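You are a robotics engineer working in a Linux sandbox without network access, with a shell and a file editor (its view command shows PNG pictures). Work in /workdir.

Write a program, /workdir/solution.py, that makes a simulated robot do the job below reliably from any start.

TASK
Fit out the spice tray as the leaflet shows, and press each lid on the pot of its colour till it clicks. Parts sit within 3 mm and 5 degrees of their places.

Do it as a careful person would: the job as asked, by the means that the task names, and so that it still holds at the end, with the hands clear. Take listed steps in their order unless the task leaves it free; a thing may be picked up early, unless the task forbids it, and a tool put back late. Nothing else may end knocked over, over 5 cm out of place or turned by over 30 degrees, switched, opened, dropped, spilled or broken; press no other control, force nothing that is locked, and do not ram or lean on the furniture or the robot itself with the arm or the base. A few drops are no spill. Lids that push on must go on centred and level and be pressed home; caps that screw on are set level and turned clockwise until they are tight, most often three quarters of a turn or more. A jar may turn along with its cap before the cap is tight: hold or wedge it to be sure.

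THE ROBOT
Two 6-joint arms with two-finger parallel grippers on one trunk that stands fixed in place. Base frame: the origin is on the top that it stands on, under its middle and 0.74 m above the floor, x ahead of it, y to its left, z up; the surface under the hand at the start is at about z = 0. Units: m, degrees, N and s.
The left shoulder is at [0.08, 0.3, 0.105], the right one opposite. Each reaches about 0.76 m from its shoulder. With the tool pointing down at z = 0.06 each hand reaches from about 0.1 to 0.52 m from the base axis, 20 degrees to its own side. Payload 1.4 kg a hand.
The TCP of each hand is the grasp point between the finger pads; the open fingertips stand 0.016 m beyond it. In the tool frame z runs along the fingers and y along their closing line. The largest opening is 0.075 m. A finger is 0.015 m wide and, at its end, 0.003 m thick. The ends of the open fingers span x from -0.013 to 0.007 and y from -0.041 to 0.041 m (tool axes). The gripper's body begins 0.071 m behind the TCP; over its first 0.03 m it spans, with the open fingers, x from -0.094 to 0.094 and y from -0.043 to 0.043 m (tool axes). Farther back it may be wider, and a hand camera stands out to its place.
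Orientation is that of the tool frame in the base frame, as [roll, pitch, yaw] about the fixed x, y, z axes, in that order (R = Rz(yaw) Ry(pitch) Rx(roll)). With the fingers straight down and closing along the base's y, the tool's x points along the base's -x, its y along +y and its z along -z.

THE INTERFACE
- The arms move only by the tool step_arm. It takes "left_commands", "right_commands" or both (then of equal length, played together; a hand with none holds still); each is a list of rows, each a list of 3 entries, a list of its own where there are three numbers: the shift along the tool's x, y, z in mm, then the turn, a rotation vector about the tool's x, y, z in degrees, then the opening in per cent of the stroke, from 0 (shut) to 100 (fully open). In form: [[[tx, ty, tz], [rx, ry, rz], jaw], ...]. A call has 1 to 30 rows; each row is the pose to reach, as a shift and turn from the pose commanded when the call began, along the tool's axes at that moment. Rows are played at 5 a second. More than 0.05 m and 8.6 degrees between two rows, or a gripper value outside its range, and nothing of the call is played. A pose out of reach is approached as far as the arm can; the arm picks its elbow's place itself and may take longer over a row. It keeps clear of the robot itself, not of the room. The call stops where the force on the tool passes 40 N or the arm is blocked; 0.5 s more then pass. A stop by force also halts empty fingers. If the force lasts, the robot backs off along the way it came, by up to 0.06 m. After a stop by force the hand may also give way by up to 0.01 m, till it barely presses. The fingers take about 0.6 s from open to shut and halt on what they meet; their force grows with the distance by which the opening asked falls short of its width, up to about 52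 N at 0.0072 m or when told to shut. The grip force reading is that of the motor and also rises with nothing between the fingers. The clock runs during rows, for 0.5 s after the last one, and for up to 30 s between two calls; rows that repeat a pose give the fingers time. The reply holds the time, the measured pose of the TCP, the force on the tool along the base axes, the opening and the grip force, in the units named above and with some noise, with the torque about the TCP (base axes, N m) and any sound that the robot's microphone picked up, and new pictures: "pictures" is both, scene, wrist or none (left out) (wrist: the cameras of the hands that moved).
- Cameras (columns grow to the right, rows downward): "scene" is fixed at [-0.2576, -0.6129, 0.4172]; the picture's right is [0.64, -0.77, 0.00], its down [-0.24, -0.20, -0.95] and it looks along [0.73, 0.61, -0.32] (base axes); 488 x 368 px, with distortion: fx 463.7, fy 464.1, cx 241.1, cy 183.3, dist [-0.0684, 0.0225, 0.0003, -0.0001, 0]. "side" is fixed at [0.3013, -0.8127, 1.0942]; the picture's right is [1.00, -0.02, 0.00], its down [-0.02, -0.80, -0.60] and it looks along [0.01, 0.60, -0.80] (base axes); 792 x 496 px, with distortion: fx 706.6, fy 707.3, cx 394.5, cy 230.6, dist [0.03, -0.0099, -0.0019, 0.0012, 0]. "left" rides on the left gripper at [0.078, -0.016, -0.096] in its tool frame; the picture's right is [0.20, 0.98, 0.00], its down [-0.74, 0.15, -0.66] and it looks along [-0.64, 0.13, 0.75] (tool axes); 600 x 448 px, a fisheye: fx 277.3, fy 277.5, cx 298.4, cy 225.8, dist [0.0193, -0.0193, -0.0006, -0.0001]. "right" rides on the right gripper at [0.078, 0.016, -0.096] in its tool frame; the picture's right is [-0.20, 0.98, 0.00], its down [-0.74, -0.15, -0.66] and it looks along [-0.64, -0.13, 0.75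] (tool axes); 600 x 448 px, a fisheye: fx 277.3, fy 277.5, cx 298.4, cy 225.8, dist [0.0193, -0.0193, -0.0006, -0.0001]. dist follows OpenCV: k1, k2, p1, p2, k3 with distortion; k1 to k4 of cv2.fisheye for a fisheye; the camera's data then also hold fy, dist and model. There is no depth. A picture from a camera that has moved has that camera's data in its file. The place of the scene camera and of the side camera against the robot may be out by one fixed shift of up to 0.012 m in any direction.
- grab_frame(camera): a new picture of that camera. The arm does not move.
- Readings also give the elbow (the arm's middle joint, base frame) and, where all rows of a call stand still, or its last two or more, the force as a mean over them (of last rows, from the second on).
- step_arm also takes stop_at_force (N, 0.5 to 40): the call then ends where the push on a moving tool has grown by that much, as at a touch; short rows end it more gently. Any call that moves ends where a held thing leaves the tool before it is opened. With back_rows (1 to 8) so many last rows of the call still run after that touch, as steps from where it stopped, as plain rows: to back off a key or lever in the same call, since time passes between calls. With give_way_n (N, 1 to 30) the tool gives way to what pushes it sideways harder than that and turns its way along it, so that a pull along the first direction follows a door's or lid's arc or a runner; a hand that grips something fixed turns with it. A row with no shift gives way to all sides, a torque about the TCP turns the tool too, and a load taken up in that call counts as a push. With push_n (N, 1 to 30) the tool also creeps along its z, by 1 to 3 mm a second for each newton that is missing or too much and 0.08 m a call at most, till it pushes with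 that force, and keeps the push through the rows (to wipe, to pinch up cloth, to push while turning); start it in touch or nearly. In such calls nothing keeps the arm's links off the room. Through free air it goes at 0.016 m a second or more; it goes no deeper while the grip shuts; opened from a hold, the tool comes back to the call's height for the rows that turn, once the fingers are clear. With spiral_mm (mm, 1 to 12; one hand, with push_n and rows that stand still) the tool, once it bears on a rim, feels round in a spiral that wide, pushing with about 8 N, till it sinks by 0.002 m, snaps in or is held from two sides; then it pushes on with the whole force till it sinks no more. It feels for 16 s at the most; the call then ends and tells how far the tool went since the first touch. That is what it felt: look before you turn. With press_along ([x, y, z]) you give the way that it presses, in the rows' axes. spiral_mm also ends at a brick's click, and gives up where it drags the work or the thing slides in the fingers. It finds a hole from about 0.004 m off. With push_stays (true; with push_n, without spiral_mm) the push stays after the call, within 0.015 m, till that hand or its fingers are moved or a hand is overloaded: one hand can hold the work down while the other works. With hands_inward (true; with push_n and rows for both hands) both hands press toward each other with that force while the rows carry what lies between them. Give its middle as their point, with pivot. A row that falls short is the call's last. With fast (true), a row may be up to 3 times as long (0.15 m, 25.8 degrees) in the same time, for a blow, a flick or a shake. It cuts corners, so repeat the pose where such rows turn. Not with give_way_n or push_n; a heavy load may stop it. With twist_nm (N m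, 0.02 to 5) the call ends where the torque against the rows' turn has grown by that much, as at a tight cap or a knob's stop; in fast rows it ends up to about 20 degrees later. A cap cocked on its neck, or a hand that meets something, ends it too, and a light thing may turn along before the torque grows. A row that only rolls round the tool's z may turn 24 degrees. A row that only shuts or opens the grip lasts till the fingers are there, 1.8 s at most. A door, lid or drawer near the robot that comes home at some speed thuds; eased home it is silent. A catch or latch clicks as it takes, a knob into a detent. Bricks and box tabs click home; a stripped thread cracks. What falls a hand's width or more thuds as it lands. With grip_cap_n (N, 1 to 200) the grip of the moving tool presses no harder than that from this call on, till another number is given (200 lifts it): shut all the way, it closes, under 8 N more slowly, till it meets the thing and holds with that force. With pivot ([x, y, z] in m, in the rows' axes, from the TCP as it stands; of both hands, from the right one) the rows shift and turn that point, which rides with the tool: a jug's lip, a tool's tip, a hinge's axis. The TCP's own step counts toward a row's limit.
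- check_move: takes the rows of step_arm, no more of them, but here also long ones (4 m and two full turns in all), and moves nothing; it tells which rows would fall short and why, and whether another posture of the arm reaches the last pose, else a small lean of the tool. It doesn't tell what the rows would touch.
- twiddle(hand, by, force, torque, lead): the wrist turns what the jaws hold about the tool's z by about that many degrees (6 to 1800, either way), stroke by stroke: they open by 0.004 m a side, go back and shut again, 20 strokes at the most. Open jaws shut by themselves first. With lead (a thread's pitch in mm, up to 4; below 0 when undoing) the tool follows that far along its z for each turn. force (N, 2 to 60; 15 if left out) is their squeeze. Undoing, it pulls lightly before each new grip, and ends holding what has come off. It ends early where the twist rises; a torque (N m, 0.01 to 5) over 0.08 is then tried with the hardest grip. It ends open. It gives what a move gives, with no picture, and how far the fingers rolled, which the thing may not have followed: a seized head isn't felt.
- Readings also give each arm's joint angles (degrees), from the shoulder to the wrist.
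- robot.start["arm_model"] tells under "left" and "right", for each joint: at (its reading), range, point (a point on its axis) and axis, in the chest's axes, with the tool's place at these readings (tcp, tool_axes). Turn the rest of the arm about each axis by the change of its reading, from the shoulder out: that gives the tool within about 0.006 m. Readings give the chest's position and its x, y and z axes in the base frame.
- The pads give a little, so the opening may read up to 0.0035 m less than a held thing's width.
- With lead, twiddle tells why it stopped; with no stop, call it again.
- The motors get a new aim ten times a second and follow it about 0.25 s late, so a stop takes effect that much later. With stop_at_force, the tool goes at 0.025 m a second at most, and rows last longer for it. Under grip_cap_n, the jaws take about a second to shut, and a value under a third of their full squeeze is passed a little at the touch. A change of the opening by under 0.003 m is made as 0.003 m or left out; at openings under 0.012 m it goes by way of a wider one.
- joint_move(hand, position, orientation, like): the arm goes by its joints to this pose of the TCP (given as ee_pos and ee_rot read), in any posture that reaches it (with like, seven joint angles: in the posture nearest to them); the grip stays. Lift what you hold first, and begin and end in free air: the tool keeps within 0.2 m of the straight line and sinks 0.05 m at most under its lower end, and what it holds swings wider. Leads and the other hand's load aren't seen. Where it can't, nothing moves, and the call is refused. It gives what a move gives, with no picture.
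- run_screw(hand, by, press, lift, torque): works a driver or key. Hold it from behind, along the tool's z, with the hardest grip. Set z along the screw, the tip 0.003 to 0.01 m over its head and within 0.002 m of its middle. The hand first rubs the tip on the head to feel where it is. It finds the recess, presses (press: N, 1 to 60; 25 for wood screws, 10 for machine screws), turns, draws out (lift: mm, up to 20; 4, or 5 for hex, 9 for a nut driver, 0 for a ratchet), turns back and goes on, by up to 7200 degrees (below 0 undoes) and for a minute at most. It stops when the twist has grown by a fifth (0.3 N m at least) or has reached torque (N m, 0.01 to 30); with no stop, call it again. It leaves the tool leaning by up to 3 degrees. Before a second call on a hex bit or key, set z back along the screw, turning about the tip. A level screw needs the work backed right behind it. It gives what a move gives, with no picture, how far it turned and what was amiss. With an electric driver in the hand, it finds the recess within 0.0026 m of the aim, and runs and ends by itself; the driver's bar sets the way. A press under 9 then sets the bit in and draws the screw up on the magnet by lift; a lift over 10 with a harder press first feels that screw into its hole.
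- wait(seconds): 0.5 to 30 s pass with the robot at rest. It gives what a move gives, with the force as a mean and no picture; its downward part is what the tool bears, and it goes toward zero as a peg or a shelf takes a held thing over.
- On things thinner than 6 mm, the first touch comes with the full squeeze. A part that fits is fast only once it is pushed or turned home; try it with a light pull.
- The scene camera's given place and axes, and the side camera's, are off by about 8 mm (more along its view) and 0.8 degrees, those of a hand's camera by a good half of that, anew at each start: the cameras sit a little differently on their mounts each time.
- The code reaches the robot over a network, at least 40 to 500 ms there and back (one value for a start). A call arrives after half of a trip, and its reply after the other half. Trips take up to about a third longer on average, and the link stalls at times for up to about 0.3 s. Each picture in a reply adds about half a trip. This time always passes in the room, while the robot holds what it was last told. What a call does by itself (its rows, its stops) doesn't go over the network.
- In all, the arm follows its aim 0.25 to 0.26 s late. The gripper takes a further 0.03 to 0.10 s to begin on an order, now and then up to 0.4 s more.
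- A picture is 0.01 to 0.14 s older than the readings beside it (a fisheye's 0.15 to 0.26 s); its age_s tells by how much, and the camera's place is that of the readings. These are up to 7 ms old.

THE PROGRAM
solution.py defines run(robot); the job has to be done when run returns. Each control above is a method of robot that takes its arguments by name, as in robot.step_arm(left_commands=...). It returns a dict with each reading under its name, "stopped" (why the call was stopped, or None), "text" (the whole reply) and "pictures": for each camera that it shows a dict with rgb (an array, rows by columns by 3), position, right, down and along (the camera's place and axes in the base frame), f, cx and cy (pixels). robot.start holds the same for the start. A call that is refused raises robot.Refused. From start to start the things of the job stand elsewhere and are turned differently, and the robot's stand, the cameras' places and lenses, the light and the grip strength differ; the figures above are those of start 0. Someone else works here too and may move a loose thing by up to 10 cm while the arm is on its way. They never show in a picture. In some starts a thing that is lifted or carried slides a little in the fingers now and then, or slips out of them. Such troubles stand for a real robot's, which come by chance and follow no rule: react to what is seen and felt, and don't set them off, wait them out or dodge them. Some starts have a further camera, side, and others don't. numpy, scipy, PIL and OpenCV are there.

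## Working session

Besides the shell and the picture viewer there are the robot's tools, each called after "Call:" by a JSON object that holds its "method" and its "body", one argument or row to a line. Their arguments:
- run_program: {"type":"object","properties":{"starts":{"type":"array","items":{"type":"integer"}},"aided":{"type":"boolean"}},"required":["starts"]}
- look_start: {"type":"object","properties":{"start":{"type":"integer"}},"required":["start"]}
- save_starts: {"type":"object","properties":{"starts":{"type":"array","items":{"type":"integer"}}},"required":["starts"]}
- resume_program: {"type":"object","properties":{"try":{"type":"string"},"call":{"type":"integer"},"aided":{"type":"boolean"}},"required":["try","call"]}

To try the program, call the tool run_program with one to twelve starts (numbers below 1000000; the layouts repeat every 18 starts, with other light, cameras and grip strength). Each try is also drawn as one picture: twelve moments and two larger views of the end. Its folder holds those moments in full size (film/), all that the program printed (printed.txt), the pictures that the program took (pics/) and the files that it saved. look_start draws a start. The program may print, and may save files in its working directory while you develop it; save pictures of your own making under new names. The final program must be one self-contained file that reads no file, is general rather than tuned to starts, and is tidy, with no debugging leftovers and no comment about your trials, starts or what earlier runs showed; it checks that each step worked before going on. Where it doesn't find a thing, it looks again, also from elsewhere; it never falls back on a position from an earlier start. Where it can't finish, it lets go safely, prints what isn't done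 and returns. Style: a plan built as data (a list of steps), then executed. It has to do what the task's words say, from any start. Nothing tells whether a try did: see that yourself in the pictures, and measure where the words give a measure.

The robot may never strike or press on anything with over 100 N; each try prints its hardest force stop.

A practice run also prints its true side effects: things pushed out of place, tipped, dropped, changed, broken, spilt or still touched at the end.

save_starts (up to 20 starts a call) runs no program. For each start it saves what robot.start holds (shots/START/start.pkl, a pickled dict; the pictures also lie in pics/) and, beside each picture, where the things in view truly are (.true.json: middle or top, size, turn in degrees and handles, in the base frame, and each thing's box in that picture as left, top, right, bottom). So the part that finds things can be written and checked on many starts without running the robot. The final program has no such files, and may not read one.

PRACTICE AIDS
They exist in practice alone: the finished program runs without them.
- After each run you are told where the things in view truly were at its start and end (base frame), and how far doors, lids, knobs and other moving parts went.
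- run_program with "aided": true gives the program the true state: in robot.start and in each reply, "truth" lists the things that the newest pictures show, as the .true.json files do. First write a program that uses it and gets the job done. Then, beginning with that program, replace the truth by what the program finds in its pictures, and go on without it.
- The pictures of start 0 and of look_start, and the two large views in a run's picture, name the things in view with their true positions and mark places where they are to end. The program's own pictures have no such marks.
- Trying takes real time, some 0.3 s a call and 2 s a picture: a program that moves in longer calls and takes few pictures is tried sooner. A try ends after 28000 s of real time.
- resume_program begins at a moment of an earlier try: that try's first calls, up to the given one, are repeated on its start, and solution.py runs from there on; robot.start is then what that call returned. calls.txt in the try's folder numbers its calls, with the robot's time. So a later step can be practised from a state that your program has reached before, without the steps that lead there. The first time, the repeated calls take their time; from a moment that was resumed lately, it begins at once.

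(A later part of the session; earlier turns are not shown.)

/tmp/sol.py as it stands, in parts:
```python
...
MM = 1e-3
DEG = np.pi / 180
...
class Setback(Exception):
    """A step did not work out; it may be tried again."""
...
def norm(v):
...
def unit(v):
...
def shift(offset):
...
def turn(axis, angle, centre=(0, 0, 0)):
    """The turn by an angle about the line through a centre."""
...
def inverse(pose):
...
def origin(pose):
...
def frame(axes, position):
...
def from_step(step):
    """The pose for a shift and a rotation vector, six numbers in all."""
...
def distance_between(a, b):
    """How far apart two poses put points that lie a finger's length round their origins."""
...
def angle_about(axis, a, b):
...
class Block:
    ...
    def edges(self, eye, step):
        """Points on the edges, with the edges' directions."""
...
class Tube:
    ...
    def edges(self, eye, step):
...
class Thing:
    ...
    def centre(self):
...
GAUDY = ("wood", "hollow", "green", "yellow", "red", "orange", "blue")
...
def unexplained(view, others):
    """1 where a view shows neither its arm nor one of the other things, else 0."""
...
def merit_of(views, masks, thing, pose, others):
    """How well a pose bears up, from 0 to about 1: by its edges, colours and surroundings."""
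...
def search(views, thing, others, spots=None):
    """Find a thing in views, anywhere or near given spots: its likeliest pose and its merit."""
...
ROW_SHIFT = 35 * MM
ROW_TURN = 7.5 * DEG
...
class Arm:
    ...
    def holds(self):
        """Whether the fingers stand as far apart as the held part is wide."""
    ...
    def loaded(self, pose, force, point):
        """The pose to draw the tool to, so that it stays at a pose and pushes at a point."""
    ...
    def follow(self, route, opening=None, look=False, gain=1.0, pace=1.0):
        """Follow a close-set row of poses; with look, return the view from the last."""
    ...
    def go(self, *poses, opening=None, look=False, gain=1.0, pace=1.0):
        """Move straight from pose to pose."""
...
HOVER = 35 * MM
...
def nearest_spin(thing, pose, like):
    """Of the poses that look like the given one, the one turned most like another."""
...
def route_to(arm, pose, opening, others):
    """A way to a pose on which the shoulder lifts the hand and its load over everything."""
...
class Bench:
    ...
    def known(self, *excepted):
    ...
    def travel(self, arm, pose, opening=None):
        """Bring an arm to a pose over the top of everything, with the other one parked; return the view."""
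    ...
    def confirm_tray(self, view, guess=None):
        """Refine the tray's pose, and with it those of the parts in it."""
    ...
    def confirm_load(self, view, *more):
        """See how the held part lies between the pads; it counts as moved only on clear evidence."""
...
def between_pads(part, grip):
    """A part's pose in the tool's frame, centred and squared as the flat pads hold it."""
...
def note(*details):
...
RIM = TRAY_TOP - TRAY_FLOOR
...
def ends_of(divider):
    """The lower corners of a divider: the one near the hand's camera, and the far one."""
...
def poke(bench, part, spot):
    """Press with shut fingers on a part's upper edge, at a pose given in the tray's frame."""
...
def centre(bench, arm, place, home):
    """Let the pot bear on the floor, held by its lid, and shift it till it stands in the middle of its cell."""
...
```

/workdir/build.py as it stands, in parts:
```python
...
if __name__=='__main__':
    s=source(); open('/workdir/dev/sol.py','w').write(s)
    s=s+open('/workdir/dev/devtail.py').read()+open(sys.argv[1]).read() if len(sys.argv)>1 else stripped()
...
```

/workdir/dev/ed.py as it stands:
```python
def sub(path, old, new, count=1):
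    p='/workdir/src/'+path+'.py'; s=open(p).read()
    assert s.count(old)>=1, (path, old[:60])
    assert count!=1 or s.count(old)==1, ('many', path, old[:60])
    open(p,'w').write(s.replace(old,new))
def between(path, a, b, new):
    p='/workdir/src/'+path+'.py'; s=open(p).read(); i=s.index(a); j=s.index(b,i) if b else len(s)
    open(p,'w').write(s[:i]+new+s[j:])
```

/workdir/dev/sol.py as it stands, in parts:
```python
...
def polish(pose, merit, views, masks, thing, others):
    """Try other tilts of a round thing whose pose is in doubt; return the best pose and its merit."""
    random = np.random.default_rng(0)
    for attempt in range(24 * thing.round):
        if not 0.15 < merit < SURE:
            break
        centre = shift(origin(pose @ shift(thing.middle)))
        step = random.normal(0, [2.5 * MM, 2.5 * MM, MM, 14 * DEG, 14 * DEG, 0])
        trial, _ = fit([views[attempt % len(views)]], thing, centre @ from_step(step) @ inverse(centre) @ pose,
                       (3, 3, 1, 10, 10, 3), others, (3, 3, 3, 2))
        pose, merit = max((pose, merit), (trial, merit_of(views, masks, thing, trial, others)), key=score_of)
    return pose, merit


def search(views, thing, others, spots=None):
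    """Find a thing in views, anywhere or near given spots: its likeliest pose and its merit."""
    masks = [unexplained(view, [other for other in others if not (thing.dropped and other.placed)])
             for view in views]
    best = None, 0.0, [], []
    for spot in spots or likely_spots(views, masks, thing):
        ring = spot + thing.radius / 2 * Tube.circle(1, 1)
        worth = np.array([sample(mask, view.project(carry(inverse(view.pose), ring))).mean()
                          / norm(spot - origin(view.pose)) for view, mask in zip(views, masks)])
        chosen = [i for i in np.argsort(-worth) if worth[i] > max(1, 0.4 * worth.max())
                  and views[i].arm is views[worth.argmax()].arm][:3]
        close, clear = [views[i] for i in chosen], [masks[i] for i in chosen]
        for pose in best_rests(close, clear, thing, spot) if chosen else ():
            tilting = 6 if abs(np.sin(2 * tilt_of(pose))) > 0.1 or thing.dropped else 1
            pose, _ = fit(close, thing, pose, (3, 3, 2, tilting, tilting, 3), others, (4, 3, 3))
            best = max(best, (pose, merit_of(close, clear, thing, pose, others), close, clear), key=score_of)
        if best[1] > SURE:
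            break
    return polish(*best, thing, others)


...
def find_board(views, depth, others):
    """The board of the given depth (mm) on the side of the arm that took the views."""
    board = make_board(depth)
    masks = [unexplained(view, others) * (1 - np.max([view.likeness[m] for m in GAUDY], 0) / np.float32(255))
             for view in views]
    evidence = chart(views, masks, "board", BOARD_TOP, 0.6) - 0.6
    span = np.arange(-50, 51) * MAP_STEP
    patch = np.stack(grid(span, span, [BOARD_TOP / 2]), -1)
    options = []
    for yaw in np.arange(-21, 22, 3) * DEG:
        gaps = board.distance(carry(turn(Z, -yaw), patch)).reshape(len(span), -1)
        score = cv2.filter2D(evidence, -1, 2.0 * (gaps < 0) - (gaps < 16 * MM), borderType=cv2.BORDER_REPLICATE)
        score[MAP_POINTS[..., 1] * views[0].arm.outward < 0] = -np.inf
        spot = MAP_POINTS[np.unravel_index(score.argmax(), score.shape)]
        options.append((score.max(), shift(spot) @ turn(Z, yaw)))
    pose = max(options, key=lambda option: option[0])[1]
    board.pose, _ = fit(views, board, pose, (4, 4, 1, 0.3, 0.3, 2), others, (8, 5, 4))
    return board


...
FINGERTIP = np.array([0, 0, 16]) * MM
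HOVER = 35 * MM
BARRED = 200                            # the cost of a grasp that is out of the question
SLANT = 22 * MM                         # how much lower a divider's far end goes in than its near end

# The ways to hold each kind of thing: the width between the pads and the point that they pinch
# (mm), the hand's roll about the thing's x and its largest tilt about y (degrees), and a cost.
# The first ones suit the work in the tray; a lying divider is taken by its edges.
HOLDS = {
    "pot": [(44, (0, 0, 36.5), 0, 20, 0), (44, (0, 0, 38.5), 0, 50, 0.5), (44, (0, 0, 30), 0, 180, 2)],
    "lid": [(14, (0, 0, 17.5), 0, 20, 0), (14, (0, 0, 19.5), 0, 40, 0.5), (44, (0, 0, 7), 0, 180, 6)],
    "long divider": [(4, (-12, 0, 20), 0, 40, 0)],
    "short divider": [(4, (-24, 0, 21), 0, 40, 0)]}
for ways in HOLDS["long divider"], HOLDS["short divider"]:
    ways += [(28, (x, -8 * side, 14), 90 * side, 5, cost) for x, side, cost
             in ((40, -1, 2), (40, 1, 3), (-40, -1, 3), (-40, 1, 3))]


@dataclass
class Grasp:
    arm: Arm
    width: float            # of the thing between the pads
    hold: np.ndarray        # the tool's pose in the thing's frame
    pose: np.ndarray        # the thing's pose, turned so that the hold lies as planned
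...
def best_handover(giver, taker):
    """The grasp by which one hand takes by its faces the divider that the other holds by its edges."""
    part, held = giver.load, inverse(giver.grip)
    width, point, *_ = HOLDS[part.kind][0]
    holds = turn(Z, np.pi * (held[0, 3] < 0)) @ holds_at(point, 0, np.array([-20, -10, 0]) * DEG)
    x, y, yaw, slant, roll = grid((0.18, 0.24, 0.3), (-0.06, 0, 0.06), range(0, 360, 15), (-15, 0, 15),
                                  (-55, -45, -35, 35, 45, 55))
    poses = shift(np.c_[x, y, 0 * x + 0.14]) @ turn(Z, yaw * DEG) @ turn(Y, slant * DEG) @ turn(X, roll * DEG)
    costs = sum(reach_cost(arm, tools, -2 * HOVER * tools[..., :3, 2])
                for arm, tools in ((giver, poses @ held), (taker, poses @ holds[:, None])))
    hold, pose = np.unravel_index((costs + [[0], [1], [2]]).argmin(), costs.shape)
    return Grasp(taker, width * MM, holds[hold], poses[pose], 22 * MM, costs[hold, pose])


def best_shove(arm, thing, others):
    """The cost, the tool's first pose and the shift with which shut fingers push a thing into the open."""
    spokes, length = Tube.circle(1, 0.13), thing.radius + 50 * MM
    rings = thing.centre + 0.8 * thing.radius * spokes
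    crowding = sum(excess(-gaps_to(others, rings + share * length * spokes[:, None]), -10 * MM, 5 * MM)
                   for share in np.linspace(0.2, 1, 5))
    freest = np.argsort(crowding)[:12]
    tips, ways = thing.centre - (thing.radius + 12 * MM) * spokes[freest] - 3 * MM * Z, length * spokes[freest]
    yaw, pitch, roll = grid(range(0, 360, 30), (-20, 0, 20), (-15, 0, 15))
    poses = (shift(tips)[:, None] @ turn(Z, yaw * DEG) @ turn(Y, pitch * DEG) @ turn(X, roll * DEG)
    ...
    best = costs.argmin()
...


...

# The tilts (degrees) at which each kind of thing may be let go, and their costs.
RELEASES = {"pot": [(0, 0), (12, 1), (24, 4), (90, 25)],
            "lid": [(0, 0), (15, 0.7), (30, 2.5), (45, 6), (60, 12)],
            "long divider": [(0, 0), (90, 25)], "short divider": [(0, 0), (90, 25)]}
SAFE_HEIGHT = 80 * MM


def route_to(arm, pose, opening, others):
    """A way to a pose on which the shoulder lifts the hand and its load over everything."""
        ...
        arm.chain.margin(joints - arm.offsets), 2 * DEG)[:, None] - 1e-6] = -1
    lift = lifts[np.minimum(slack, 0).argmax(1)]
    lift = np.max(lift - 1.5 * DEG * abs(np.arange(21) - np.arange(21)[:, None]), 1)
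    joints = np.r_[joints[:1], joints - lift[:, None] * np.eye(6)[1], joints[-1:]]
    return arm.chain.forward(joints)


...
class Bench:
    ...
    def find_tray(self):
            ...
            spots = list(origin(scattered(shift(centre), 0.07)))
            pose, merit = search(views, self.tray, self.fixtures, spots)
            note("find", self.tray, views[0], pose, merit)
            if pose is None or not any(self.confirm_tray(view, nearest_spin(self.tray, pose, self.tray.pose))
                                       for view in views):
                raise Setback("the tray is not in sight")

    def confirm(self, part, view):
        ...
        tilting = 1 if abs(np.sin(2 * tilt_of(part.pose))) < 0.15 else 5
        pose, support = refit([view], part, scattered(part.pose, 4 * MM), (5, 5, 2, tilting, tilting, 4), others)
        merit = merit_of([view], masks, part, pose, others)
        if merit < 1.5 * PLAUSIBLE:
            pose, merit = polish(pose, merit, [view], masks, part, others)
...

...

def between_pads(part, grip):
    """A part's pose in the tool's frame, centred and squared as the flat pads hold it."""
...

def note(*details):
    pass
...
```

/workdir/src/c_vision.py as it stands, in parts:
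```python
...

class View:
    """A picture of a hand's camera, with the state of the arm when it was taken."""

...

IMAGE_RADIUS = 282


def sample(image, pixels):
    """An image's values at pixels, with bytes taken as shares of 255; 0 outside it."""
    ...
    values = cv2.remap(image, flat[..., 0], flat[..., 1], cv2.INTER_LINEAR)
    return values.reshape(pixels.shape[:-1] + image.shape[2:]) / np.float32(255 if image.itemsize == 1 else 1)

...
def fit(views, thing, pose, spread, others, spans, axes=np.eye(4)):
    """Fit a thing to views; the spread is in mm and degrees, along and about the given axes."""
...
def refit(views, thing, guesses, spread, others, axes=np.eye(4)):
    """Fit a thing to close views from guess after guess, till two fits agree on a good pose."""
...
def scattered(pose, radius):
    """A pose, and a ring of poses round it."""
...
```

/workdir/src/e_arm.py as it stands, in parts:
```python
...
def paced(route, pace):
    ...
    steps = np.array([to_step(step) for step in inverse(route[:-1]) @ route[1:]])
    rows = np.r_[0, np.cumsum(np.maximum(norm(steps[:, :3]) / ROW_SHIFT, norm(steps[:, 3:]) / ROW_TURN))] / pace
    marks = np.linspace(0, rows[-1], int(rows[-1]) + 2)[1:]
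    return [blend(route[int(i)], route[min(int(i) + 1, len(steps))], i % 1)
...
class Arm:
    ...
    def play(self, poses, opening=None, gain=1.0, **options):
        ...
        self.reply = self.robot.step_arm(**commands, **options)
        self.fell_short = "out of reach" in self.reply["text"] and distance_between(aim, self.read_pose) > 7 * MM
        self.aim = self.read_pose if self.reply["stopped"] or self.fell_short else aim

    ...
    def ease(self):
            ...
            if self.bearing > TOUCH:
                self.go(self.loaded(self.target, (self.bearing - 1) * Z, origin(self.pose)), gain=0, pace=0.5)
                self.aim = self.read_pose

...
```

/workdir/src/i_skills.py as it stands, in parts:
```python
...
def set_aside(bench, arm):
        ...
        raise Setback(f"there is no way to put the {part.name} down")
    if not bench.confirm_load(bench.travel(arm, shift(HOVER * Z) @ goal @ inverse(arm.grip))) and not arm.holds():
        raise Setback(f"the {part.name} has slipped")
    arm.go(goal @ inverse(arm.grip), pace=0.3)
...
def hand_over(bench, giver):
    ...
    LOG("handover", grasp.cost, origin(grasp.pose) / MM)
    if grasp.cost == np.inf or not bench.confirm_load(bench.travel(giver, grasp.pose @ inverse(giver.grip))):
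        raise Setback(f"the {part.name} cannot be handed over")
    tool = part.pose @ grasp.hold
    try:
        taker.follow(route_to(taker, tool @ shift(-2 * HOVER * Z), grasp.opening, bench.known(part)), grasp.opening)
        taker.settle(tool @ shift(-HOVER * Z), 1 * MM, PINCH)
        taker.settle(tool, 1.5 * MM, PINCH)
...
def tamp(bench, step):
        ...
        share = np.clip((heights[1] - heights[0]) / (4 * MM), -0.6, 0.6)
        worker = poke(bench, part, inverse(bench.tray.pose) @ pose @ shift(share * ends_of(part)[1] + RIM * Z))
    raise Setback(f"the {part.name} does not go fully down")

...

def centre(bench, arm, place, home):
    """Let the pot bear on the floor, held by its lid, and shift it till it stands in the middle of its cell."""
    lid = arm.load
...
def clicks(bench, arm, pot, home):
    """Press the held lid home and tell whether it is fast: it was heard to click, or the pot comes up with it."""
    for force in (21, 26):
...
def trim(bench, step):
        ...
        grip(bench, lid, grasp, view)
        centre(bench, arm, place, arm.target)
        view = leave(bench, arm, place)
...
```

```bash
cd /workdir && cat > /tmp/e.py <<'EOF'
import sys; sys.path.insert(0,'/workdir/dev')
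from ed import *
sub('c_vision','''    return values.reshape(pixels.shape[:-1] + image.shape[2:]) / np.float32(255 if image.itemsize == 1 else 1)''',
'''    full = np.float32(255 if image.dtype == np.uint8 else 1)
    return values.reshape(pixels.shape[:-1] + image.shape[2:]) / full''')
sub('c_vision','''IMAGE_RADIUS = 282


''','')
sub('c_vision','''class View:
''','''IMAGE_RADIUS = 282      # pixels: the part of a fisheye's picture that is of use


class View:
''')
sub('d_search','''        trial, _ = fit([views[attempt % len(views)]], thing, centre @ from_step(step) @ inverse(centre) @ pose,
                       (3, 3, 1, 10, 10, 3), others, (3, 3, 3, 2))
        pose, merit = max((pose, merit), (trial, merit_of(views, masks, thing, trial, others)), key=score_of)
''','''        trial, _ = fit([views[attempt % len(views)]], thing,
                       centre @ from_step(step) @ inverse(centre) @ pose,
                       (3, 3, 1, 10, 10, 3), others, (3, 3, 3, 2))
        rival = trial, merit_of(views, masks, thing, trial, others)
        pose, merit = max((pose, merit), rival, key=score_of)
''')
sub('d_search','''            best = max(best, (pose, merit_of(close, clear, thing, pose, others), close, clear), key=score_of)
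''','''            merit = merit_of(close, clear, thing, pose, others)
            best = max(best, (pose, merit, close, clear), key=score_of)
''')
sub('d_search','''    masks = [unexplained(view, others) * (1 - np.max([view.likeness[m] for m in GAUDY], 0) / np.float32(255))
             for view in views]
''','''    gaudy = [np.max([view.likeness[m] for m in GAUDY], 0) / np.float32(255) for view in views]
    masks = [unexplained(view, others) * (1 - share) for view, share in zip(views, gaudy)]
''')
sub('d_search','''        score = cv2.filter2D(evidence, -1, 2.0 * (gaps < 0) - (gaps < 16 * MM), borderType=cv2.BORDER_REPLICATE)
''','''        kernel = 2.0 * (gaps < 0) - (gaps < 16 * MM)
        score = cv2.filter2D(evidence, -1, kernel, borderType=cv2.BORDER_REPLICATE)
''')
sub('d_search','''        options.append((score.max(), shift(spot) @ turn(Z, yaw)))
    pose = max(options, key=lambda option: option[0])[1]
''','''        options.append((shift(spot) @ turn(Z, yaw), score.max()))
    pose, _ = max(options, key=score_of)
''')
sub('e_arm','''    rows = np.r_[0, np.cumsum(np.maximum(norm(steps[:, :3]) / ROW_SHIFT, norm(steps[:, 3:]) / ROW_TURN))] / pace
''','''    lengths = np.maximum(norm(steps[:, :3]) / ROW_SHIFT, norm(steps[:, 3:]) / ROW_TURN)
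    rows = np.r_[0, np.cumsum(lengths)] / pace
''')
sub('e_arm','''        self.fell_short = "out of reach" in self.reply["text"] and distance_between(aim, self.read_pose) > 7 * MM
''','''        self.fell_short = ("out of reach" in self.reply["text"]
                           and distance_between(aim, self.read_pose) > 7 * MM)
''')
sub('e_arm','''                self.go(self.loaded(self.target, (self.bearing - 1) * Z, origin(self.pose)), gain=0, pace=0.5)
''','''                relief = self.loaded(self.target, (self.bearing - 1) * Z, origin(self.pose))
                self.go(relief, gain=0, pace=0.5)
''')
between('g_planning','# The ways to hold each kind','@dataclass','''# The ways to hold each kind of thing: the width between the pads and the point that they pinch
# (mm), the hand's roll about the thing's x and its largest tilt about y (degrees), and a cost.
# The first ones suit the work in the tray; a lying divider is taken by its edges.
EDGE_HOLDS = [(28, (40, 8, 14), -90, 5, 2), (28, (40, -8, 14), 90, 5, 3),
              (28, (-40, 8, 14), -90, 5, 3), (28, (-40, -8, 14), 90, 5, 3)]
HOLDS = {
    "pot": [(44, (0, 0, 36.5), 0, 20, 0), (44, (0, 0, 38.5), 0, 50, 0.5), (44, (0, 0, 30), 0, 180, 2)],
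    "lid": [(14, (0, 0, 17.5), 0, 20, 0), (14, (0, 0, 19.5), 0, 40, 0.5), (44, (0, 0, 7), 0, 180, 6)],
    "long divider": [(4, (-12, 0, 20), 0, 40, 0), *EDGE_HOLDS],
    "short divider": [(4, (-24, 0, 21), 0, 40, 0), *EDGE_HOLDS]}

# The tilts (degrees) at which each kind of thing may be let go, and their costs.
RELEASES = {"pot": [(0, 0), (12, 1), (24, 4), (90, 25)],
            "lid": [(0, 0), (15, 0.7), (30, 2.5), (45, 6), (60, 12)],
            "long divider": [(0, 0), (90, 25)], "short divider": [(0, 0), (90, 25)]}


''')
between('g_planning','''# The tilts (degrees) at which each kind of thing may be let go, and their costs.
RELEASES = {"pot": [(0, 0), (12, 1), (24, 4), (90, 25)],
            "lid": [(0, 0), (15, 0.7), (30, 2.5), (45, 6), (60, 12)],
            "long divider": [(0, 0), (90, 25)], "short divider": [(0, 0), (90, 25)]}
SAFE''','def route_to','')
sub('g_planning','''HOVER = 35 * MM
''','''HOVER = 35 * MM
SAFE_HEIGHT = 80 * MM
''')
sub('g_planning','''    poses = shift(np.c_[x, y, 0 * x + 0.14]) @ turn(Z, yaw * DEG) @ turn(Y, slant * DEG) @ turn(X, roll * DEG)
''','''    poses = (shift(np.c_[x, y, 0 * x + 0.14])
             @ turn(Z, yaw * DEG) @ turn(Y, slant * DEG) @ turn(X, roll * DEG))
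''')
sub('g_planning','''    tips, ways = thing.centre - (thing.radius + 12 * MM) * spokes[freest] - 3 * MM * Z, length * spokes[freest]
''','''    tips = thing.centre - (thing.radius + 12 * MM) * spokes[freest] - 3 * MM * Z
    ways = length * spokes[freest]
''')
sub('g_planning','''    lift = lifts[np.minimum(slack, 0).argmax(1)]
    lift = np.max(lift - 1.5 * DEG * abs(np.arange(21) - np.arange(21)[:, None]), 1)
    joints = np.r_[joints[:1], joints - lift[:, None] * np.eye(6)[1], joints[-1:]]
''','''    needed = lifts[np.minimum(slack, 0).argmax(1)]
    smooth = np.max(needed - 1.5 * DEG * abs(np.arange(21) - np.arange(21)[:, None]), 1)
    joints = np.r_[joints[:1], joints - smooth[:, None] * np.eye(6)[1], joints[-1:]]
''')
sub('h_bench','''            pose, merit = search(views, self.tray, self.fixtures, spots)
            note("find", self.tray, views[0], pose, merit)
            if pose is None or not any(self.confirm_tray(view, nearest_spin(self.tray, pose, self.tray.pose))
                                       for view in views):
                raise Setback("the tray is not in sight")
''','''            pose, _ = search(views, self.tray, self.fixtures, spots)
            note("find", self.tray, None, pose, _)
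            guesses = [] if pose is None else [nearest_spin(self.tray, pose, self.tray.pose)]
            if not any(self.confirm_tray(view, guess) for guess in guesses for view in views):
                raise Setback("the tray is not in sight")
''')
sub('h_bench','''        pose, support = refit([view], part, scattered(part.pose, 4 * MM), (5, 5, 2, tilting, tilting, 4), others)
''','''        pose, support = refit([view], part, scattered(part.pose, 4 * MM),
                              (5, 5, 2, tilting, tilting, 4), others)
''')
between('h_bench','def between_pads','def note','''def between_pads(part, held):
    """A part's pose in the tool's frame, centred and squared as the flat pads hold it."""
    axis = held[:3, 2 if part.round else abs(held[1, :3]).argmax()]
    squared = unit(axis * ([1, 0, 1] if part.round else Y))
    hinge = unit(np.cross(axis, squared))
    axes = turn(hinge, angle_about(hinge, axis, squared))[:3, :3] @ held[:3, :3]
    return frame(axes, origin(held @ shift(part.middle)) * [1, 0, 1]) @ shift(-part.middle)


''')
sub('i_skills','''    if not bench.confirm_load(bench.travel(arm, shift(HOVER * Z) @ goal @ inverse(arm.grip))) and not arm.holds():
''','''    view = bench.travel(arm, shift(HOVER * Z) @ goal @ inverse(arm.grip))
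    if not bench.confirm_load(view) and not arm.holds():
''')
sub('i_skills','''    if grasp.cost == np.inf or not bench.confirm_load(bench.travel(giver, grasp.pose @ inverse(giver.grip))):
        raise Setback(f"the {part.name} cannot be handed over")
    tool = part.pose @ grasp.hold
    try:
        taker.follow(route_to(taker, tool @ shift(-2 * HOVER * Z), grasp.opening, bench.known(part)), grasp.opening)
''','''    if grasp.cost == np.inf:
        raise Setback(f"the {part.name} cannot be handed over")
    if not bench.confirm_load(bench.travel(giver, grasp.pose @ inverse(giver.grip))):
        raise Setback(f"the {part.name} has slipped")
    tool = part.pose @ grasp.hold
    route = route_to(taker, tool @ shift(-2 * HOVER * Z), grasp.opening, bench.known(part))
    try:
        taker.follow(route, grasp.opening)
''')
sub('i_skills','''        worker = poke(bench, part, inverse(bench.tray.pose) @ pose @ shift(share * ends_of(part)[1] + RIM * Z))
''','''        spot = pose @ shift(share * ends_of(part)[1] + RIM * Z)
        worker = poke(bench, part, inverse(bench.tray.pose) @ spot)
''')
sub('i_skills','''def centre(bench, arm, place, home):
    """Let the pot bear on the floor, held by its lid, and shift it till it stands in the middle of its cell."""''','''def recentre(bench, arm, place, home):
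    """Shift a pot, held by its lid, till it stands in the middle of its cell's floor."""''')
sub('i_skills','''    centre(bench, arm, place, home)
''','''    recentre(bench, arm, place, home)
''')
sub('i_skills','''        centre(bench, arm, place, arm.target)''','''        recentre(bench, arm, place, arm.target)''')
sub('i_skills','''    """Press the held lid home and tell whether it is fast: it was heard to click, or the pot comes up with it."""''','''    """Press the held lid home; it is fast if it is heard to click or the pot comes up with it."""''')
EOF
python /tmp/e.py && python dev/lint.py 106 && python build.py dev/x_full.py
```

```text
unused top: set()
unused methods/attrs: set() set()
unused in edges {'eye'}
1296 108 return shift(np.array(point) * MM) @ turn(X, roll * DEG) @ turn(Y, til
1312 107 close + others, doubt_cost(arm, thing, poses, close + others), leeway)
1340 107 """The cost, the tool's first pose and the shift with which shut finge
1380 108 turns = turn(Z, np.arange(18) * 20 * DEG) @ turn(Y if thing.round else
1456 108 """Bring an arm to a pose over the top of everything, with the other o
1561 108 self.fixtures += [find_board(views, depth, self.known()) for views, de
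2173 108 lids = [Step(cap, make_lid(pot.part.colour), pot.place @ shift((POT_HE
2200 lines
2324 lines
```

Call:
{"method": "run_program", "body": {
  "starts": [111,112,113,114,115,116,117,118]
}}

```text
start 111: the program ran to its end; ended at 828 s after 469 calls; force stops 0; side effects: none; picture: runs/043_start111/film.png
truly, at the start (base frame, m): spice tray middle [0.405, 0.084, 0.018], turned 7.0 degrees; long divider middle [0.446, 0.305, 0.032], turned -90.0 degrees; short divider middle [0.403, 0.305, 0.032], turned -90.0 degrees; short divider middle [0.489, 0.305, 0.032], turned -90.0 degrees; red spice pot middle [0.231, -0.154, 0.021], turned 117.0 degrees; yellow spice pot middle [0.493, -0.074, 0.028], turned -7.0 degrees; green spice pot middle [0.307, -0.16, 0.039], turned 81.0 degrees; blue spice pot middle [0.34, -0.272, 0.039], turned 177.0 degrees; orange spice pot middle [0.302, -0.038, 0.028], turned 104.0 degrees; black spice pot middle [0.23, -0.229, 0.021], turned -12.0 degrees; red pot lid middle [0.362, 0.229, 0.03], turned -94.0 degrees; yellow pot lid middle [0.251, 0.235, 0.03], turned 47.0 degrees; green pot lid middle [0.325, 0.303, 0.03], turned -76.0 degrees; blue pot lid middle [0.324, 0.394, 0.03], turned 6.0 degrees; orange pot lid middle [0.262, 0.381, 0.03], turned -90.0 degrees; black pot lid middle [0.262, 0.305, 0.03], turned -90.0 degrees
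truly, at the end (base frame, m): spice tray middle [0.405, 0.084, 0.018], turned 6.0 degrees; long divider middle [0.405, 0.084, 0.022], turned -174.0 degrees; short divider middle [0.433, 0.087, 0.022], turned 96.0 degrees; short divider middle [0.377, 0.081, 0.022], turned 96.0 degrees; red spice pot middle [0.347, 0.105, 0.029], turned 120.0 degrees; yellow spice pot middle [0.402, 0.111, 0.029], turned 27.0 degrees; green spice pot middle [0.457, 0.118, 0.029], turned 109.0 degrees; blue spice pot middle [0.352, 0.052, 0.029], turned -132.0 degrees; orange spice pot middle [0.408, 0.057, 0.029], turned 40.0 degrees; black spice pot middle [0.463, 0.062, 0.029], turned 6.0 degrees; red pot lid middle [0.347, 0.105, 0.056], turned -153.0 degrees; yellow pot lid middle [0.402, 0.111, 0.056], turned 47.0 degrees; green pot lid middle [0.457, 0.118, 0.056], turned -90.0 degrees; blue pot lid middle [0.352, 0.052, 0.056], turned -55.0 degrees; orange pot lid middle [0.408, 0.057, 0.056], turned -143.0 degrees; black pot lid middle [0.463, 0.062, 0.056], turned -144.0 degrees
all steps are done

start 112: the program ran to its end; ended at 1142 s after 523 calls; force stops 0; side effects: none; picture: runs/043_start112/film.png
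truly, at the start (base frame, m): spice tray middle [0.343, -0.035, 0.018], turned -94.0 degrees; long divider middle [0.444, 0.21, 0.032], turned -88.0 degrees; short divider middle [0.401, 0.208, 0.032], turned -88.0 degrees; short divider middle [0.487, 0.212, 0.032], turned -88.0 degrees; red spice pot middle [0.235, -0.275, 0.021], turned -2.0 degrees; yellow spice pot middle [0.494, -0.403, 0.029], turned -156.0 degrees; green spice pot middle [0.36, -0.216, 0.039], turned -64.0 degrees; blue spice pot middle [0.404, -0.37, 0.039], turned -29.0 degrees; orange spice pot middle [0.454, -0.212, 0.039], turned 37.0 degrees; black spice pot middle [0.217, -0.173, 0.022], turned 88.0 degrees; red pot lid middle [0.356, 0.128, 0.03], turned 47.0 degrees; yellow pot lid middle [0.272, 0.109, 0.03], turned -124.0 degrees; green pot lid middle [0.336, 0.206, 0.03], turned -88.0 degrees; blue pot lid middle [0.333, 0.281, 0.03], turned -88.0 degrees; orange pot lid middle [0.428, 0.341, 0.021], turned -104.0 degrees; black pot lid middle [0.26, 0.202, 0.03], turned -88.0 degrees
truly, at the end (base frame, m): spice tray middle [0.342, -0.034, 0.018], turned -94.0 degrees; long divider middle [0.342, -0.034, 0.022], turned -94.0 degrees; short divider middle [0.341, -0.062, 0.022], turned -4.0 degrees; short divider middle [0.344, -0.006, 0.022], turned -4.0 degrees; red spice pot middle [0.374, 0.021, 0.029], turned 64.0 degrees; yellow spice pot middle [0.37, -0.035, 0.029], turned -94.0 degrees; green spice pot middle [0.367, -0.092, 0.029], turned -39.0 degrees; blue spice pot middle [0.319, 0.022, 0.029], turned 21.0 degrees; orange spice pot middle [0.314, -0.032, 0.029], turned 56.0 degrees; black spice pot middle [0.311, -0.09, 0.029], turned -139.0 degrees; red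 pot lid middle [0.374, 0.021, 0.056], turned 34.0 degrees; yellow pot lid middle [0.37, -0.035, 0.056], turned -149.0 degrees; green pot lid middle [0.367, -0.092, 0.056], turned -100.0 degrees; blue pot lid middle [0.319, 0.022, 0.056], turned -133.0 degrees; orange pot lid middle [0.314, -0.032, 0.056], turned -165.0 degrees; black pot lid middle [0.311, -0.09, 0.056], turned -123.0 degrees
setback: the hand does not get to the black pot
setback: the green lid is not held as it has to be
all steps are done

start 113: the program ran to its end; ended at 1217 s after 743 calls; force stops 0; side effects: none; picture: runs/043_start113/film.png
truly, at the start (base frame, m): spice tray middle [0.315, 0.066, 0.018], turned -98.0 degrees; long divider middle [0.446, 0.305, 0.032], turned -90.0 degrees; short divider middle [0.403, 0.305, 0.032], turned -90.0 degrees; short divider middle [0.489, 0.305, 0.032], turned -90.0 degrees; red spice pot middle [0.336, -0.185, 0.039], turned 151.0 degrees; yellow spice pot middle [0.459, -0.137, 0.021], turned 74.0 degrees; green spice pot middle [0.3, -0.108, 0.039], turned 75.0 degrees; blue spice pot middle [0.319, -0.354, 0.022], turned 176.0 degrees; orange spice pot middle [0.424, -0.216, 0.039], turned 15.0 degrees; black spice pot middle [0.205, -0.144, 0.028], turned 91.0 degrees; red pot lid middle [0.467, 0.169, 0.019], turned 150.0 degrees; yellow pot lid middle [0.272, 0.216, 0.03], turned 88.0 degrees; green pot lid middle [0.338, 0.305, 0.03], turned -90.0 degrees; blue pot lid middle [0.362, 0.411, 0.03], turned 89.0 degrees; orange pot lid middle [0.272, 0.42, 0.03], turned 11.0 degrees; black pot lid middle [0.262, 0.305, 0.03], turned -90.0 degrees
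truly, at the end (base frame, m): spice tray middle [0.317, 0.067, 0.018], turned -98.0 degrees; long divider middle [0.317, 0.067, 0.022], turned -98.0 degrees; short divider middle [0.314, 0.039, 0.022], turned 172.0 degrees; short divider middle [0.321, 0.094, 0.022], turned 172.0 degrees; red spice pot middle [0.35, 0.119, 0.029], turned -177.0 degrees; yellow spice pot middle [0.344, 0.062, 0.029], turned 91.0 degrees; green spice pot middle [0.337, 0.007, 0.029], turned 92.0 degrees; blue spice pot middle [0.297, 0.125, 0.029], turned 69.0 degrees; orange spice pot middle [0.289, 0.07, 0.029], turned 31.0 degrees; black spice pot middle [0.281, 0.016, 0.029], turned 116.0 degrees; red pot lid middle [0.35, 0.119, 0.056], turned -179.0 degrees; yellow pot lid middle [0.344, 0.062, 0.056], turned 68.0 degrees; green pot lid middle [0.337, 0.007, 0.056], turned -73.0 degrees; blue pot lid middle [0.297, 0.125, 0.056], turned 36.0 degrees; orange pot lid middle [0.289, 0.07, 0.056], turned -65.0 degrees; black pot lid middle [0.281, 0.016, 0.056], turned -148.0 degrees
setback: the green lid does not go on its pot
setback: the green lid does not go on its pot
all steps are done

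start 114: the program ran to its end; ended at 807 s after 443 calls; force stops 0; side effects: none; picture: runs/043_start114/film.png
truly, at the start (base frame, m): spice tray middle [0.295, -0.042, 0.018], turned 170.0 degrees; long divider middle [0.446, 0.205, 0.032], turned -90.0 degrees; short divider middle [0.403, 0.205, 0.032], turned -90.0 degrees; short divider middle [0.489, 0.205, 0.032], turned -90.0 degrees; red spice pot middle [0.443, -0.209, 0.039], turned 35.0 degrees; yellow spice pot middle [0.492, -0.287, 0.028], turned 104.0 degrees; green spice pot middle [0.228, -0.244, 0.021], turned 110.0 degrees; blue spice pot middle [0.403, -0.457, 0.022], turned 2.0 degrees; orange spice pot middle [0.327, -0.183, 0.039], turned 110.0 degrees; black spice pot middle [0.369, -0.28, 0.039], turned -171.0 degrees; red pot lid middle [0.334, 0.182, 0.03], turned -69.0 degrees; yellow pot lid middle [0.266, 0.088, 0.03], turned -90.0 degrees; green pot lid middle [0.471, 0.07, 0.02], turned 115.0 degrees; blue pot lid middle [0.357, 0.323, 0.03], turned 8.0 degrees; orange pot lid middle [0.261, 0.336, 0.022], turned -3.0 degrees; black pot lid middle [0.236, 0.226, 0.03], turned -72.0 degrees
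truly, at the end (base frame, m): spice tray middle [0.295, -0.043, 0.018], turned 170.0 degrees; long divider middle [0.295, -0.043, 0.022], turned -11.0 degrees; short divider middle [0.322, -0.048, 0.022], turned -100.0 degrees; short divider middle [0.267, -0.038, 0.022], turned -100.0 degrees; red spice pot middle [0.245, -0.005, 0.029], turned 57.0 degrees; yellow spice pot middle [0.301, -0.015, 0.029], turned 124.0 degrees; green spice pot middle [0.354, -0.026, 0.029], turned -150.0 degrees; blue spice pot middle [0.235, -0.06, 0.029], turned 0.0 degrees; orange spice pot middle [0.289, -0.07, 0.029], turned 72.0 degrees; black spice pot middle [0.344, -0.08, 0.029], turned -113.0 degrees; red pot lid middle [0.245, -0.005, 0.056], turned -23.0 degrees; yellow pot lid middle [0.301, -0.015, 0.056], turned -98.0 degrees; green pot lid middle [0.354, -0.026, 0.056], turned 169.0 degrees; blue pot lid middle [0.235, -0.06, 0.056], turned -58.0 degrees; orange pot lid middle [0.289, -0.07, 0.056], turned -84.0 degrees; black pot lid middle [0.344, -0.08, 0.056], turned -129.0 degrees
all steps are done

start 115: the program ran to its end; ended at 1066 s after 615 calls; force stops 0; side effects: none; picture: runs/043_start115/film.png
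truly, at the start (base frame, m): spice tray middle [0.33, 0.062, 0.018], turned -101.0 degrees; long divider middle [0.446, 0.305, 0.032], turned -90.0 degrees; short divider middle [0.403, 0.305, 0.032], turned -90.0 degrees; short divider middle [0.489, 0.305, 0.032], turned -90.0 degrees; red spice pot middle [0.241, -0.12, 0.028], turned -146.0 degrees; yellow spice pot middle [0.419, -0.286, 0.039], turned 11.0 degrees; green spice pot middle [0.455, -0.041, 0.028], turned -27.0 degrees; blue spice pot middle [0.286, -0.298, 0.039], turned 167.0 degrees; orange spice pot middle [0.301, -0.204, 0.039], turned 94.0 degrees; black spice pot middle [0.421, -0.128, 0.039], turned -48.0 degrees; red pot lid middle [0.469, 0.17, 0.019], turned 39.0 degrees; yellow pot lid middle [0.25, 0.208, 0.03], turned 79.0 degrees; green pot lid middle [0.322, 0.32, 0.03], turned 87.0 degrees; blue pot lid middle [0.31, 0.436, 0.021], turned -155.0 degrees; orange pot lid middle [0.216, 0.389, 0.021], turned -106.0 degrees; black pot lid middle [0.253, 0.277, 0.03], turned -25.0 degrees
truly, at the end (base frame, m): spice tray middle [0.331, 0.062, 0.018], turned -101.0 degrees; long divider middle [0.331, 0.062, 0.022], turned 79.0 degrees; short divider middle [0.326, 0.035, 0.022], turned 169.0 degrees; short divider middle [0.336, 0.089, 0.022], turned 169.0 degrees; red spice pot middle [0.368, 0.112, 0.029], turned -130.0 degrees; yellow spice pot middle [0.358, 0.057, 0.029], turned 61.0 degrees; green spice pot middle [0.348, 0.002, 0.029], turned -84.0 degrees; blue spice pot middle [0.314, 0.122, 0.029], turned -155.0 degrees; orange spice pot middle [0.304, 0.068, 0.029], turned 102.0 degrees; black spice pot middle [0.293, 0.011, 0.029], turned -41.0 degrees; red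 pot lid middle [0.368, 0.112, 0.056], turned 74.0 degrees; yellow pot lid middle [0.358, 0.057, 0.056], turned 63.0 degrees; green pot lid middle [0.348, 0.002, 0.056], turned 28.0 degrees; blue pot lid middle [0.314, 0.122, 0.056], turned 103.0 degrees; orange pot lid middle [0.304, 0.068, 0.056], turned -57.0 degrees; black pot lid middle [0.293, 0.011, 0.056], turned -127.0 degrees
setback: the orange lid lies otherwise than it seemed
setback: the orange lid lies otherwise than it seemed
setback: the orange lid lies otherwise than it seemed
setback: the orange lid cannot be grasped
setback: the orange lid lies otherwise than it seemed
setback: the orange lid lies otherwise than it seemed
setback: the rows must be a list of 1 to 30 entries
all steps are done

start 116: the program ran to its end; ended at 936 s after 557 calls; force stops 0; side effects: none; picture: runs/043_start116/film.png
truly, at the start (base frame, m): spice tray middle [0.357, -0.016, 0.018], turned -6.0 degrees; long divider middle [0.446, 0.205, 0.032], turned -90.0 degrees; short divider middle [0.403, 0.205, 0.032], turned -90.0 degrees; short divider middle [0.489, 0.205, 0.032], turned -90.0 degrees; red spice pot middle [0.369, -0.306, 0.039], turned -98.0 degrees; yellow spice pot middle [0.342, -0.383, 0.039], turned 5.0 degrees; green spice pot middle [0.223, -0.159, 0.022], turned 81.0 degrees; blue spice pot middle [0.256, -0.362, 0.039], turned 142.0 degrees; orange spice pot middle [0.476, -0.193, 0.039], turned 45.0 degrees; black spice pot middle [0.445, -0.319, 0.039], turned -59.0 degrees; red pot lid middle [0.316, 0.102, 0.03], turned -107.0 degrees; yellow pot lid middle [0.217, 0.124, 0.021], turned 84.0 degrees; green pot lid middle [0.296, 0.221, 0.03], turned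 -80.0 degrees; blue pot lid middle [0.338, 0.281, 0.03], turned -90.0 degrees; orange pot lid middle [0.262, 0.281, 0.03], turned -90.0 degrees; black pot lid middle [0.216, 0.19, 0.021], turned -105.0 degrees
truly, at the end (base frame, m): spice tray middle [0.356, -0.017, 0.018], turned -6.0 degrees; long divider middle [0.356, -0.017, 0.022], turned -6.0 degrees; short divider middle [0.384, -0.021, 0.022], turned -96.0 degrees; short divider middle [0.328, -0.014, 0.022], turned -96.0 degrees; red spice pot middle [0.304, 0.017, 0.029], turned -80.0 degrees; yellow spice pot middle [0.359, 0.011, 0.029], turned 161.0 degrees; green spice pot middle [0.415, 0.005, 0.029], turned 110.0 degrees; blue spice pot middle [0.296, -0.04, 0.029], turned -73.0 degrees; orange spice pot middle [0.353, -0.046, 0.029], turned 153.0 degrees; black spice pot middle [0.409, -0.05, 0.029], turned 18.0 degrees; red pot lid middle [0.304, 0.017, 0.056], turned -93.0 degrees; yellow pot lid middle [0.359, 0.011, 0.056], turned -44.0 degrees; green pot lid middle [0.415, 0.005, 0.056], turned 169.0 degrees; blue pot lid middle [0.296, -0.04, 0.056], turned -142.0 degrees; orange pot lid middle [0.353, -0.046, 0.056], turned -125.0 degrees; black pot lid middle [0.409, -0.05, 0.056], turned -166.0 degrees
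setback: the green lid is not held as it has to be
setback: the hand does not get to the black lid
setback: the rows must be a list of 1 to 30 entries
setback: the rows must be a list of 1 to 30 entries
setback: the hand does not get to the black lid
all steps are done

start 117: the program ran to its end; ended at 981 s after 493 calls; force stops 0; side effects: none; picture: runs/043_start117/film.png
truly, at the start (base frame, m): spice tray middle [0.373, 0.044, 0.018], turned -176.0 degrees; long divider middle [0.446, 0.305, 0.032], turned -90.0 degrees; short divider middle [0.403, 0.305, 0.032], turned -90.0 degrees; short divider middle [0.489, 0.305, 0.032], turned -90.0 degrees; red spice pot middle [0.302, -0.199, 0.039], turned -168.0 degrees; yellow spice pot middle [0.504, -0.278, 0.021], turned -10.0 degrees; green spice pot middle [0.231, -0.076, 0.021], turned 4.0 degrees; blue spice pot middle [0.31, -0.289, 0.039], turned -162.0 degrees; orange spice pot middle [0.295, -0.093, 0.039], turned -3.0 degrees; black spice pot middle [0.433, -0.207, 0.039], turned -145.0 degrees; red pot lid middle [0.341, 0.16, 0.012], turned -4.0 degrees; yellow pot lid middle [0.412, 0.165, 0.016], turned 86.0 degrees; green pot lid middle [0.349, 0.245, 0.03], turned 44.0 degrees; blue pot lid middle [0.382, 0.405, 0.03], turned -117.0 degrees; orange pot lid middle [0.284, 0.412, 0.03], turned 89.0 degrees; black pot lid middle [0.217, 0.231, 0.022], turned -106.0 degrees
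truly, at the end (base frame, m): spice tray middle [0.373, 0.043, 0.018], turned -176.0 degrees; long divider middle [0.373, 0.043, 0.022], turned -176.0 degrees; short divider middle [0.401, 0.045, 0.022], turned 94.0 degrees; short divider middle [0.345, 0.041, 0.022], turned -86.0 degrees; red spice pot middle [0.315, 0.067, 0.029], turned -158.0 degrees; yellow spice pot middle [0.369, 0.071, 0.029], turned 29.0 degrees; green spice pot middle [0.426, 0.075, 0.029], turned -1.0 degrees; blue spice pot middle [0.319, 0.011, 0.029], turned -124.0 degrees; orange spice pot middle [0.375, 0.014, 0.029], turned 25.0 degrees; black spice pot middle [0.429, 0.019, 0.029], turned -106.0 degrees; red pot lid middle [0.315, 0.067, 0.056], turned 27.0 degrees; yellow pot lid middle [0.369, 0.071, 0.056], turned 42.0 degrees; green pot lid middle [0.426, 0.075, 0.056], turned 37.0 degrees; blue pot lid middle [0.319, 0.011, 0.056], turned -172.0 degrees; orange pot lid middle [0.375, 0.014, 0.056], turned 14.0 degrees; black pot lid middle [0.429, 0.019, 0.056], turned -69.0 degrees
setback: the left arm was stopped: stopped in row 3 (left hand): the held thing left the tool; the commanded pose is now the measured one
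setback: the hand does not get to the black lid
all steps are done

start 118: the program ran to its end; ended at 1015 s after 548 calls; force stops 0; side effects: none; picture: runs/043_start118/film.png
truly, at the start (base frame, m): spice tray middle [0.28, -0.041, 0.018], turned 3.0 degrees; long divider middle [0.446, 0.205, 0.032], turned -90.0 degrees; short divider middle [0.403, 0.205, 0.032], turned -90.0 degrees; short divider middle [0.489, 0.205, 0.032], turned -90.0 degrees; red spice pot middle [0.413, -0.235, 0.039], turned 176.0 degrees; yellow spice pot middle [0.507, -0.384, 0.021], turned 28.0 degrees; green spice pot middle [0.407, -0.301, 0.039], turned 178.0 degrees; blue spice pot middle [0.345, -0.39, 0.039], turned 165.0 degrees; orange spice pot middle [0.231, -0.169, 0.021], turned 146.0 degrees; black spice pot middle [0.234, -0.268, 0.021], turned 104.0 degrees; red pot lid middle [0.379, 0.103, 0.03], turned -101.0 degrees; yellow pot lid middle [0.29, 0.106, 0.03], turned 115.0 degrees; green pot lid middle [0.338, 0.205, 0.03], turned -90.0 degrees; blue pot lid middle [0.302, 0.283, 0.03], turned -168.0 degrees; orange pot lid middle [0.218, 0.331, 0.021], turned -104.0 degrees; black pot lid middle [0.23, 0.198, 0.03], turned 46.0 degrees
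truly, at the end (base frame, m): spice tray middle [0.28, -0.042, 0.018], turned 3.0 degrees; long divider middle [0.279, -0.041, 0.022], turned 3.0 degrees; short divider middle [0.308, -0.04, 0.022], turned -87.0 degrees; short divider middle [0.252, -0.043, 0.022], turned -87.0 degrees; red spice pot middle [0.222, -0.016, 0.029], turned 130.0 degrees; yellow spice pot middle [0.279, -0.014, 0.029], turned 83.0 degrees; green spice pot middle [0.332, -0.011, 0.029], turned -164.0 degrees; blue spice pot middle [0.224, -0.072, 0.029], turned 143.0 degrees; orange spice pot middle [0.282, -0.07, 0.029], turned 79.0 degrees; black spice pot middle [0.336, -0.066, 0.029], turned 166.0 degrees; red pot lid middle [0.222, -0.016, 0.056], turned -128.0 degrees; yellow pot lid middle [0.279, -0.014, 0.056], turned 98.0 degrees; green pot lid middle [0.332, -0.011, 0.056], turned -132.0 degrees; blue pot lid middle [0.224, -0.072, 0.056], turned 128.0 degrees; orange pot lid middle [0.282, -0.07, 0.056], turned 131.0 degrees; black pot lid middle [0.336, -0.066, 0.056], turned 28.0 degrees
setback: the tray is not clearly seen
setback: the green pot is not where it was
setback: the blue pot is not where it was
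all steps are done
```

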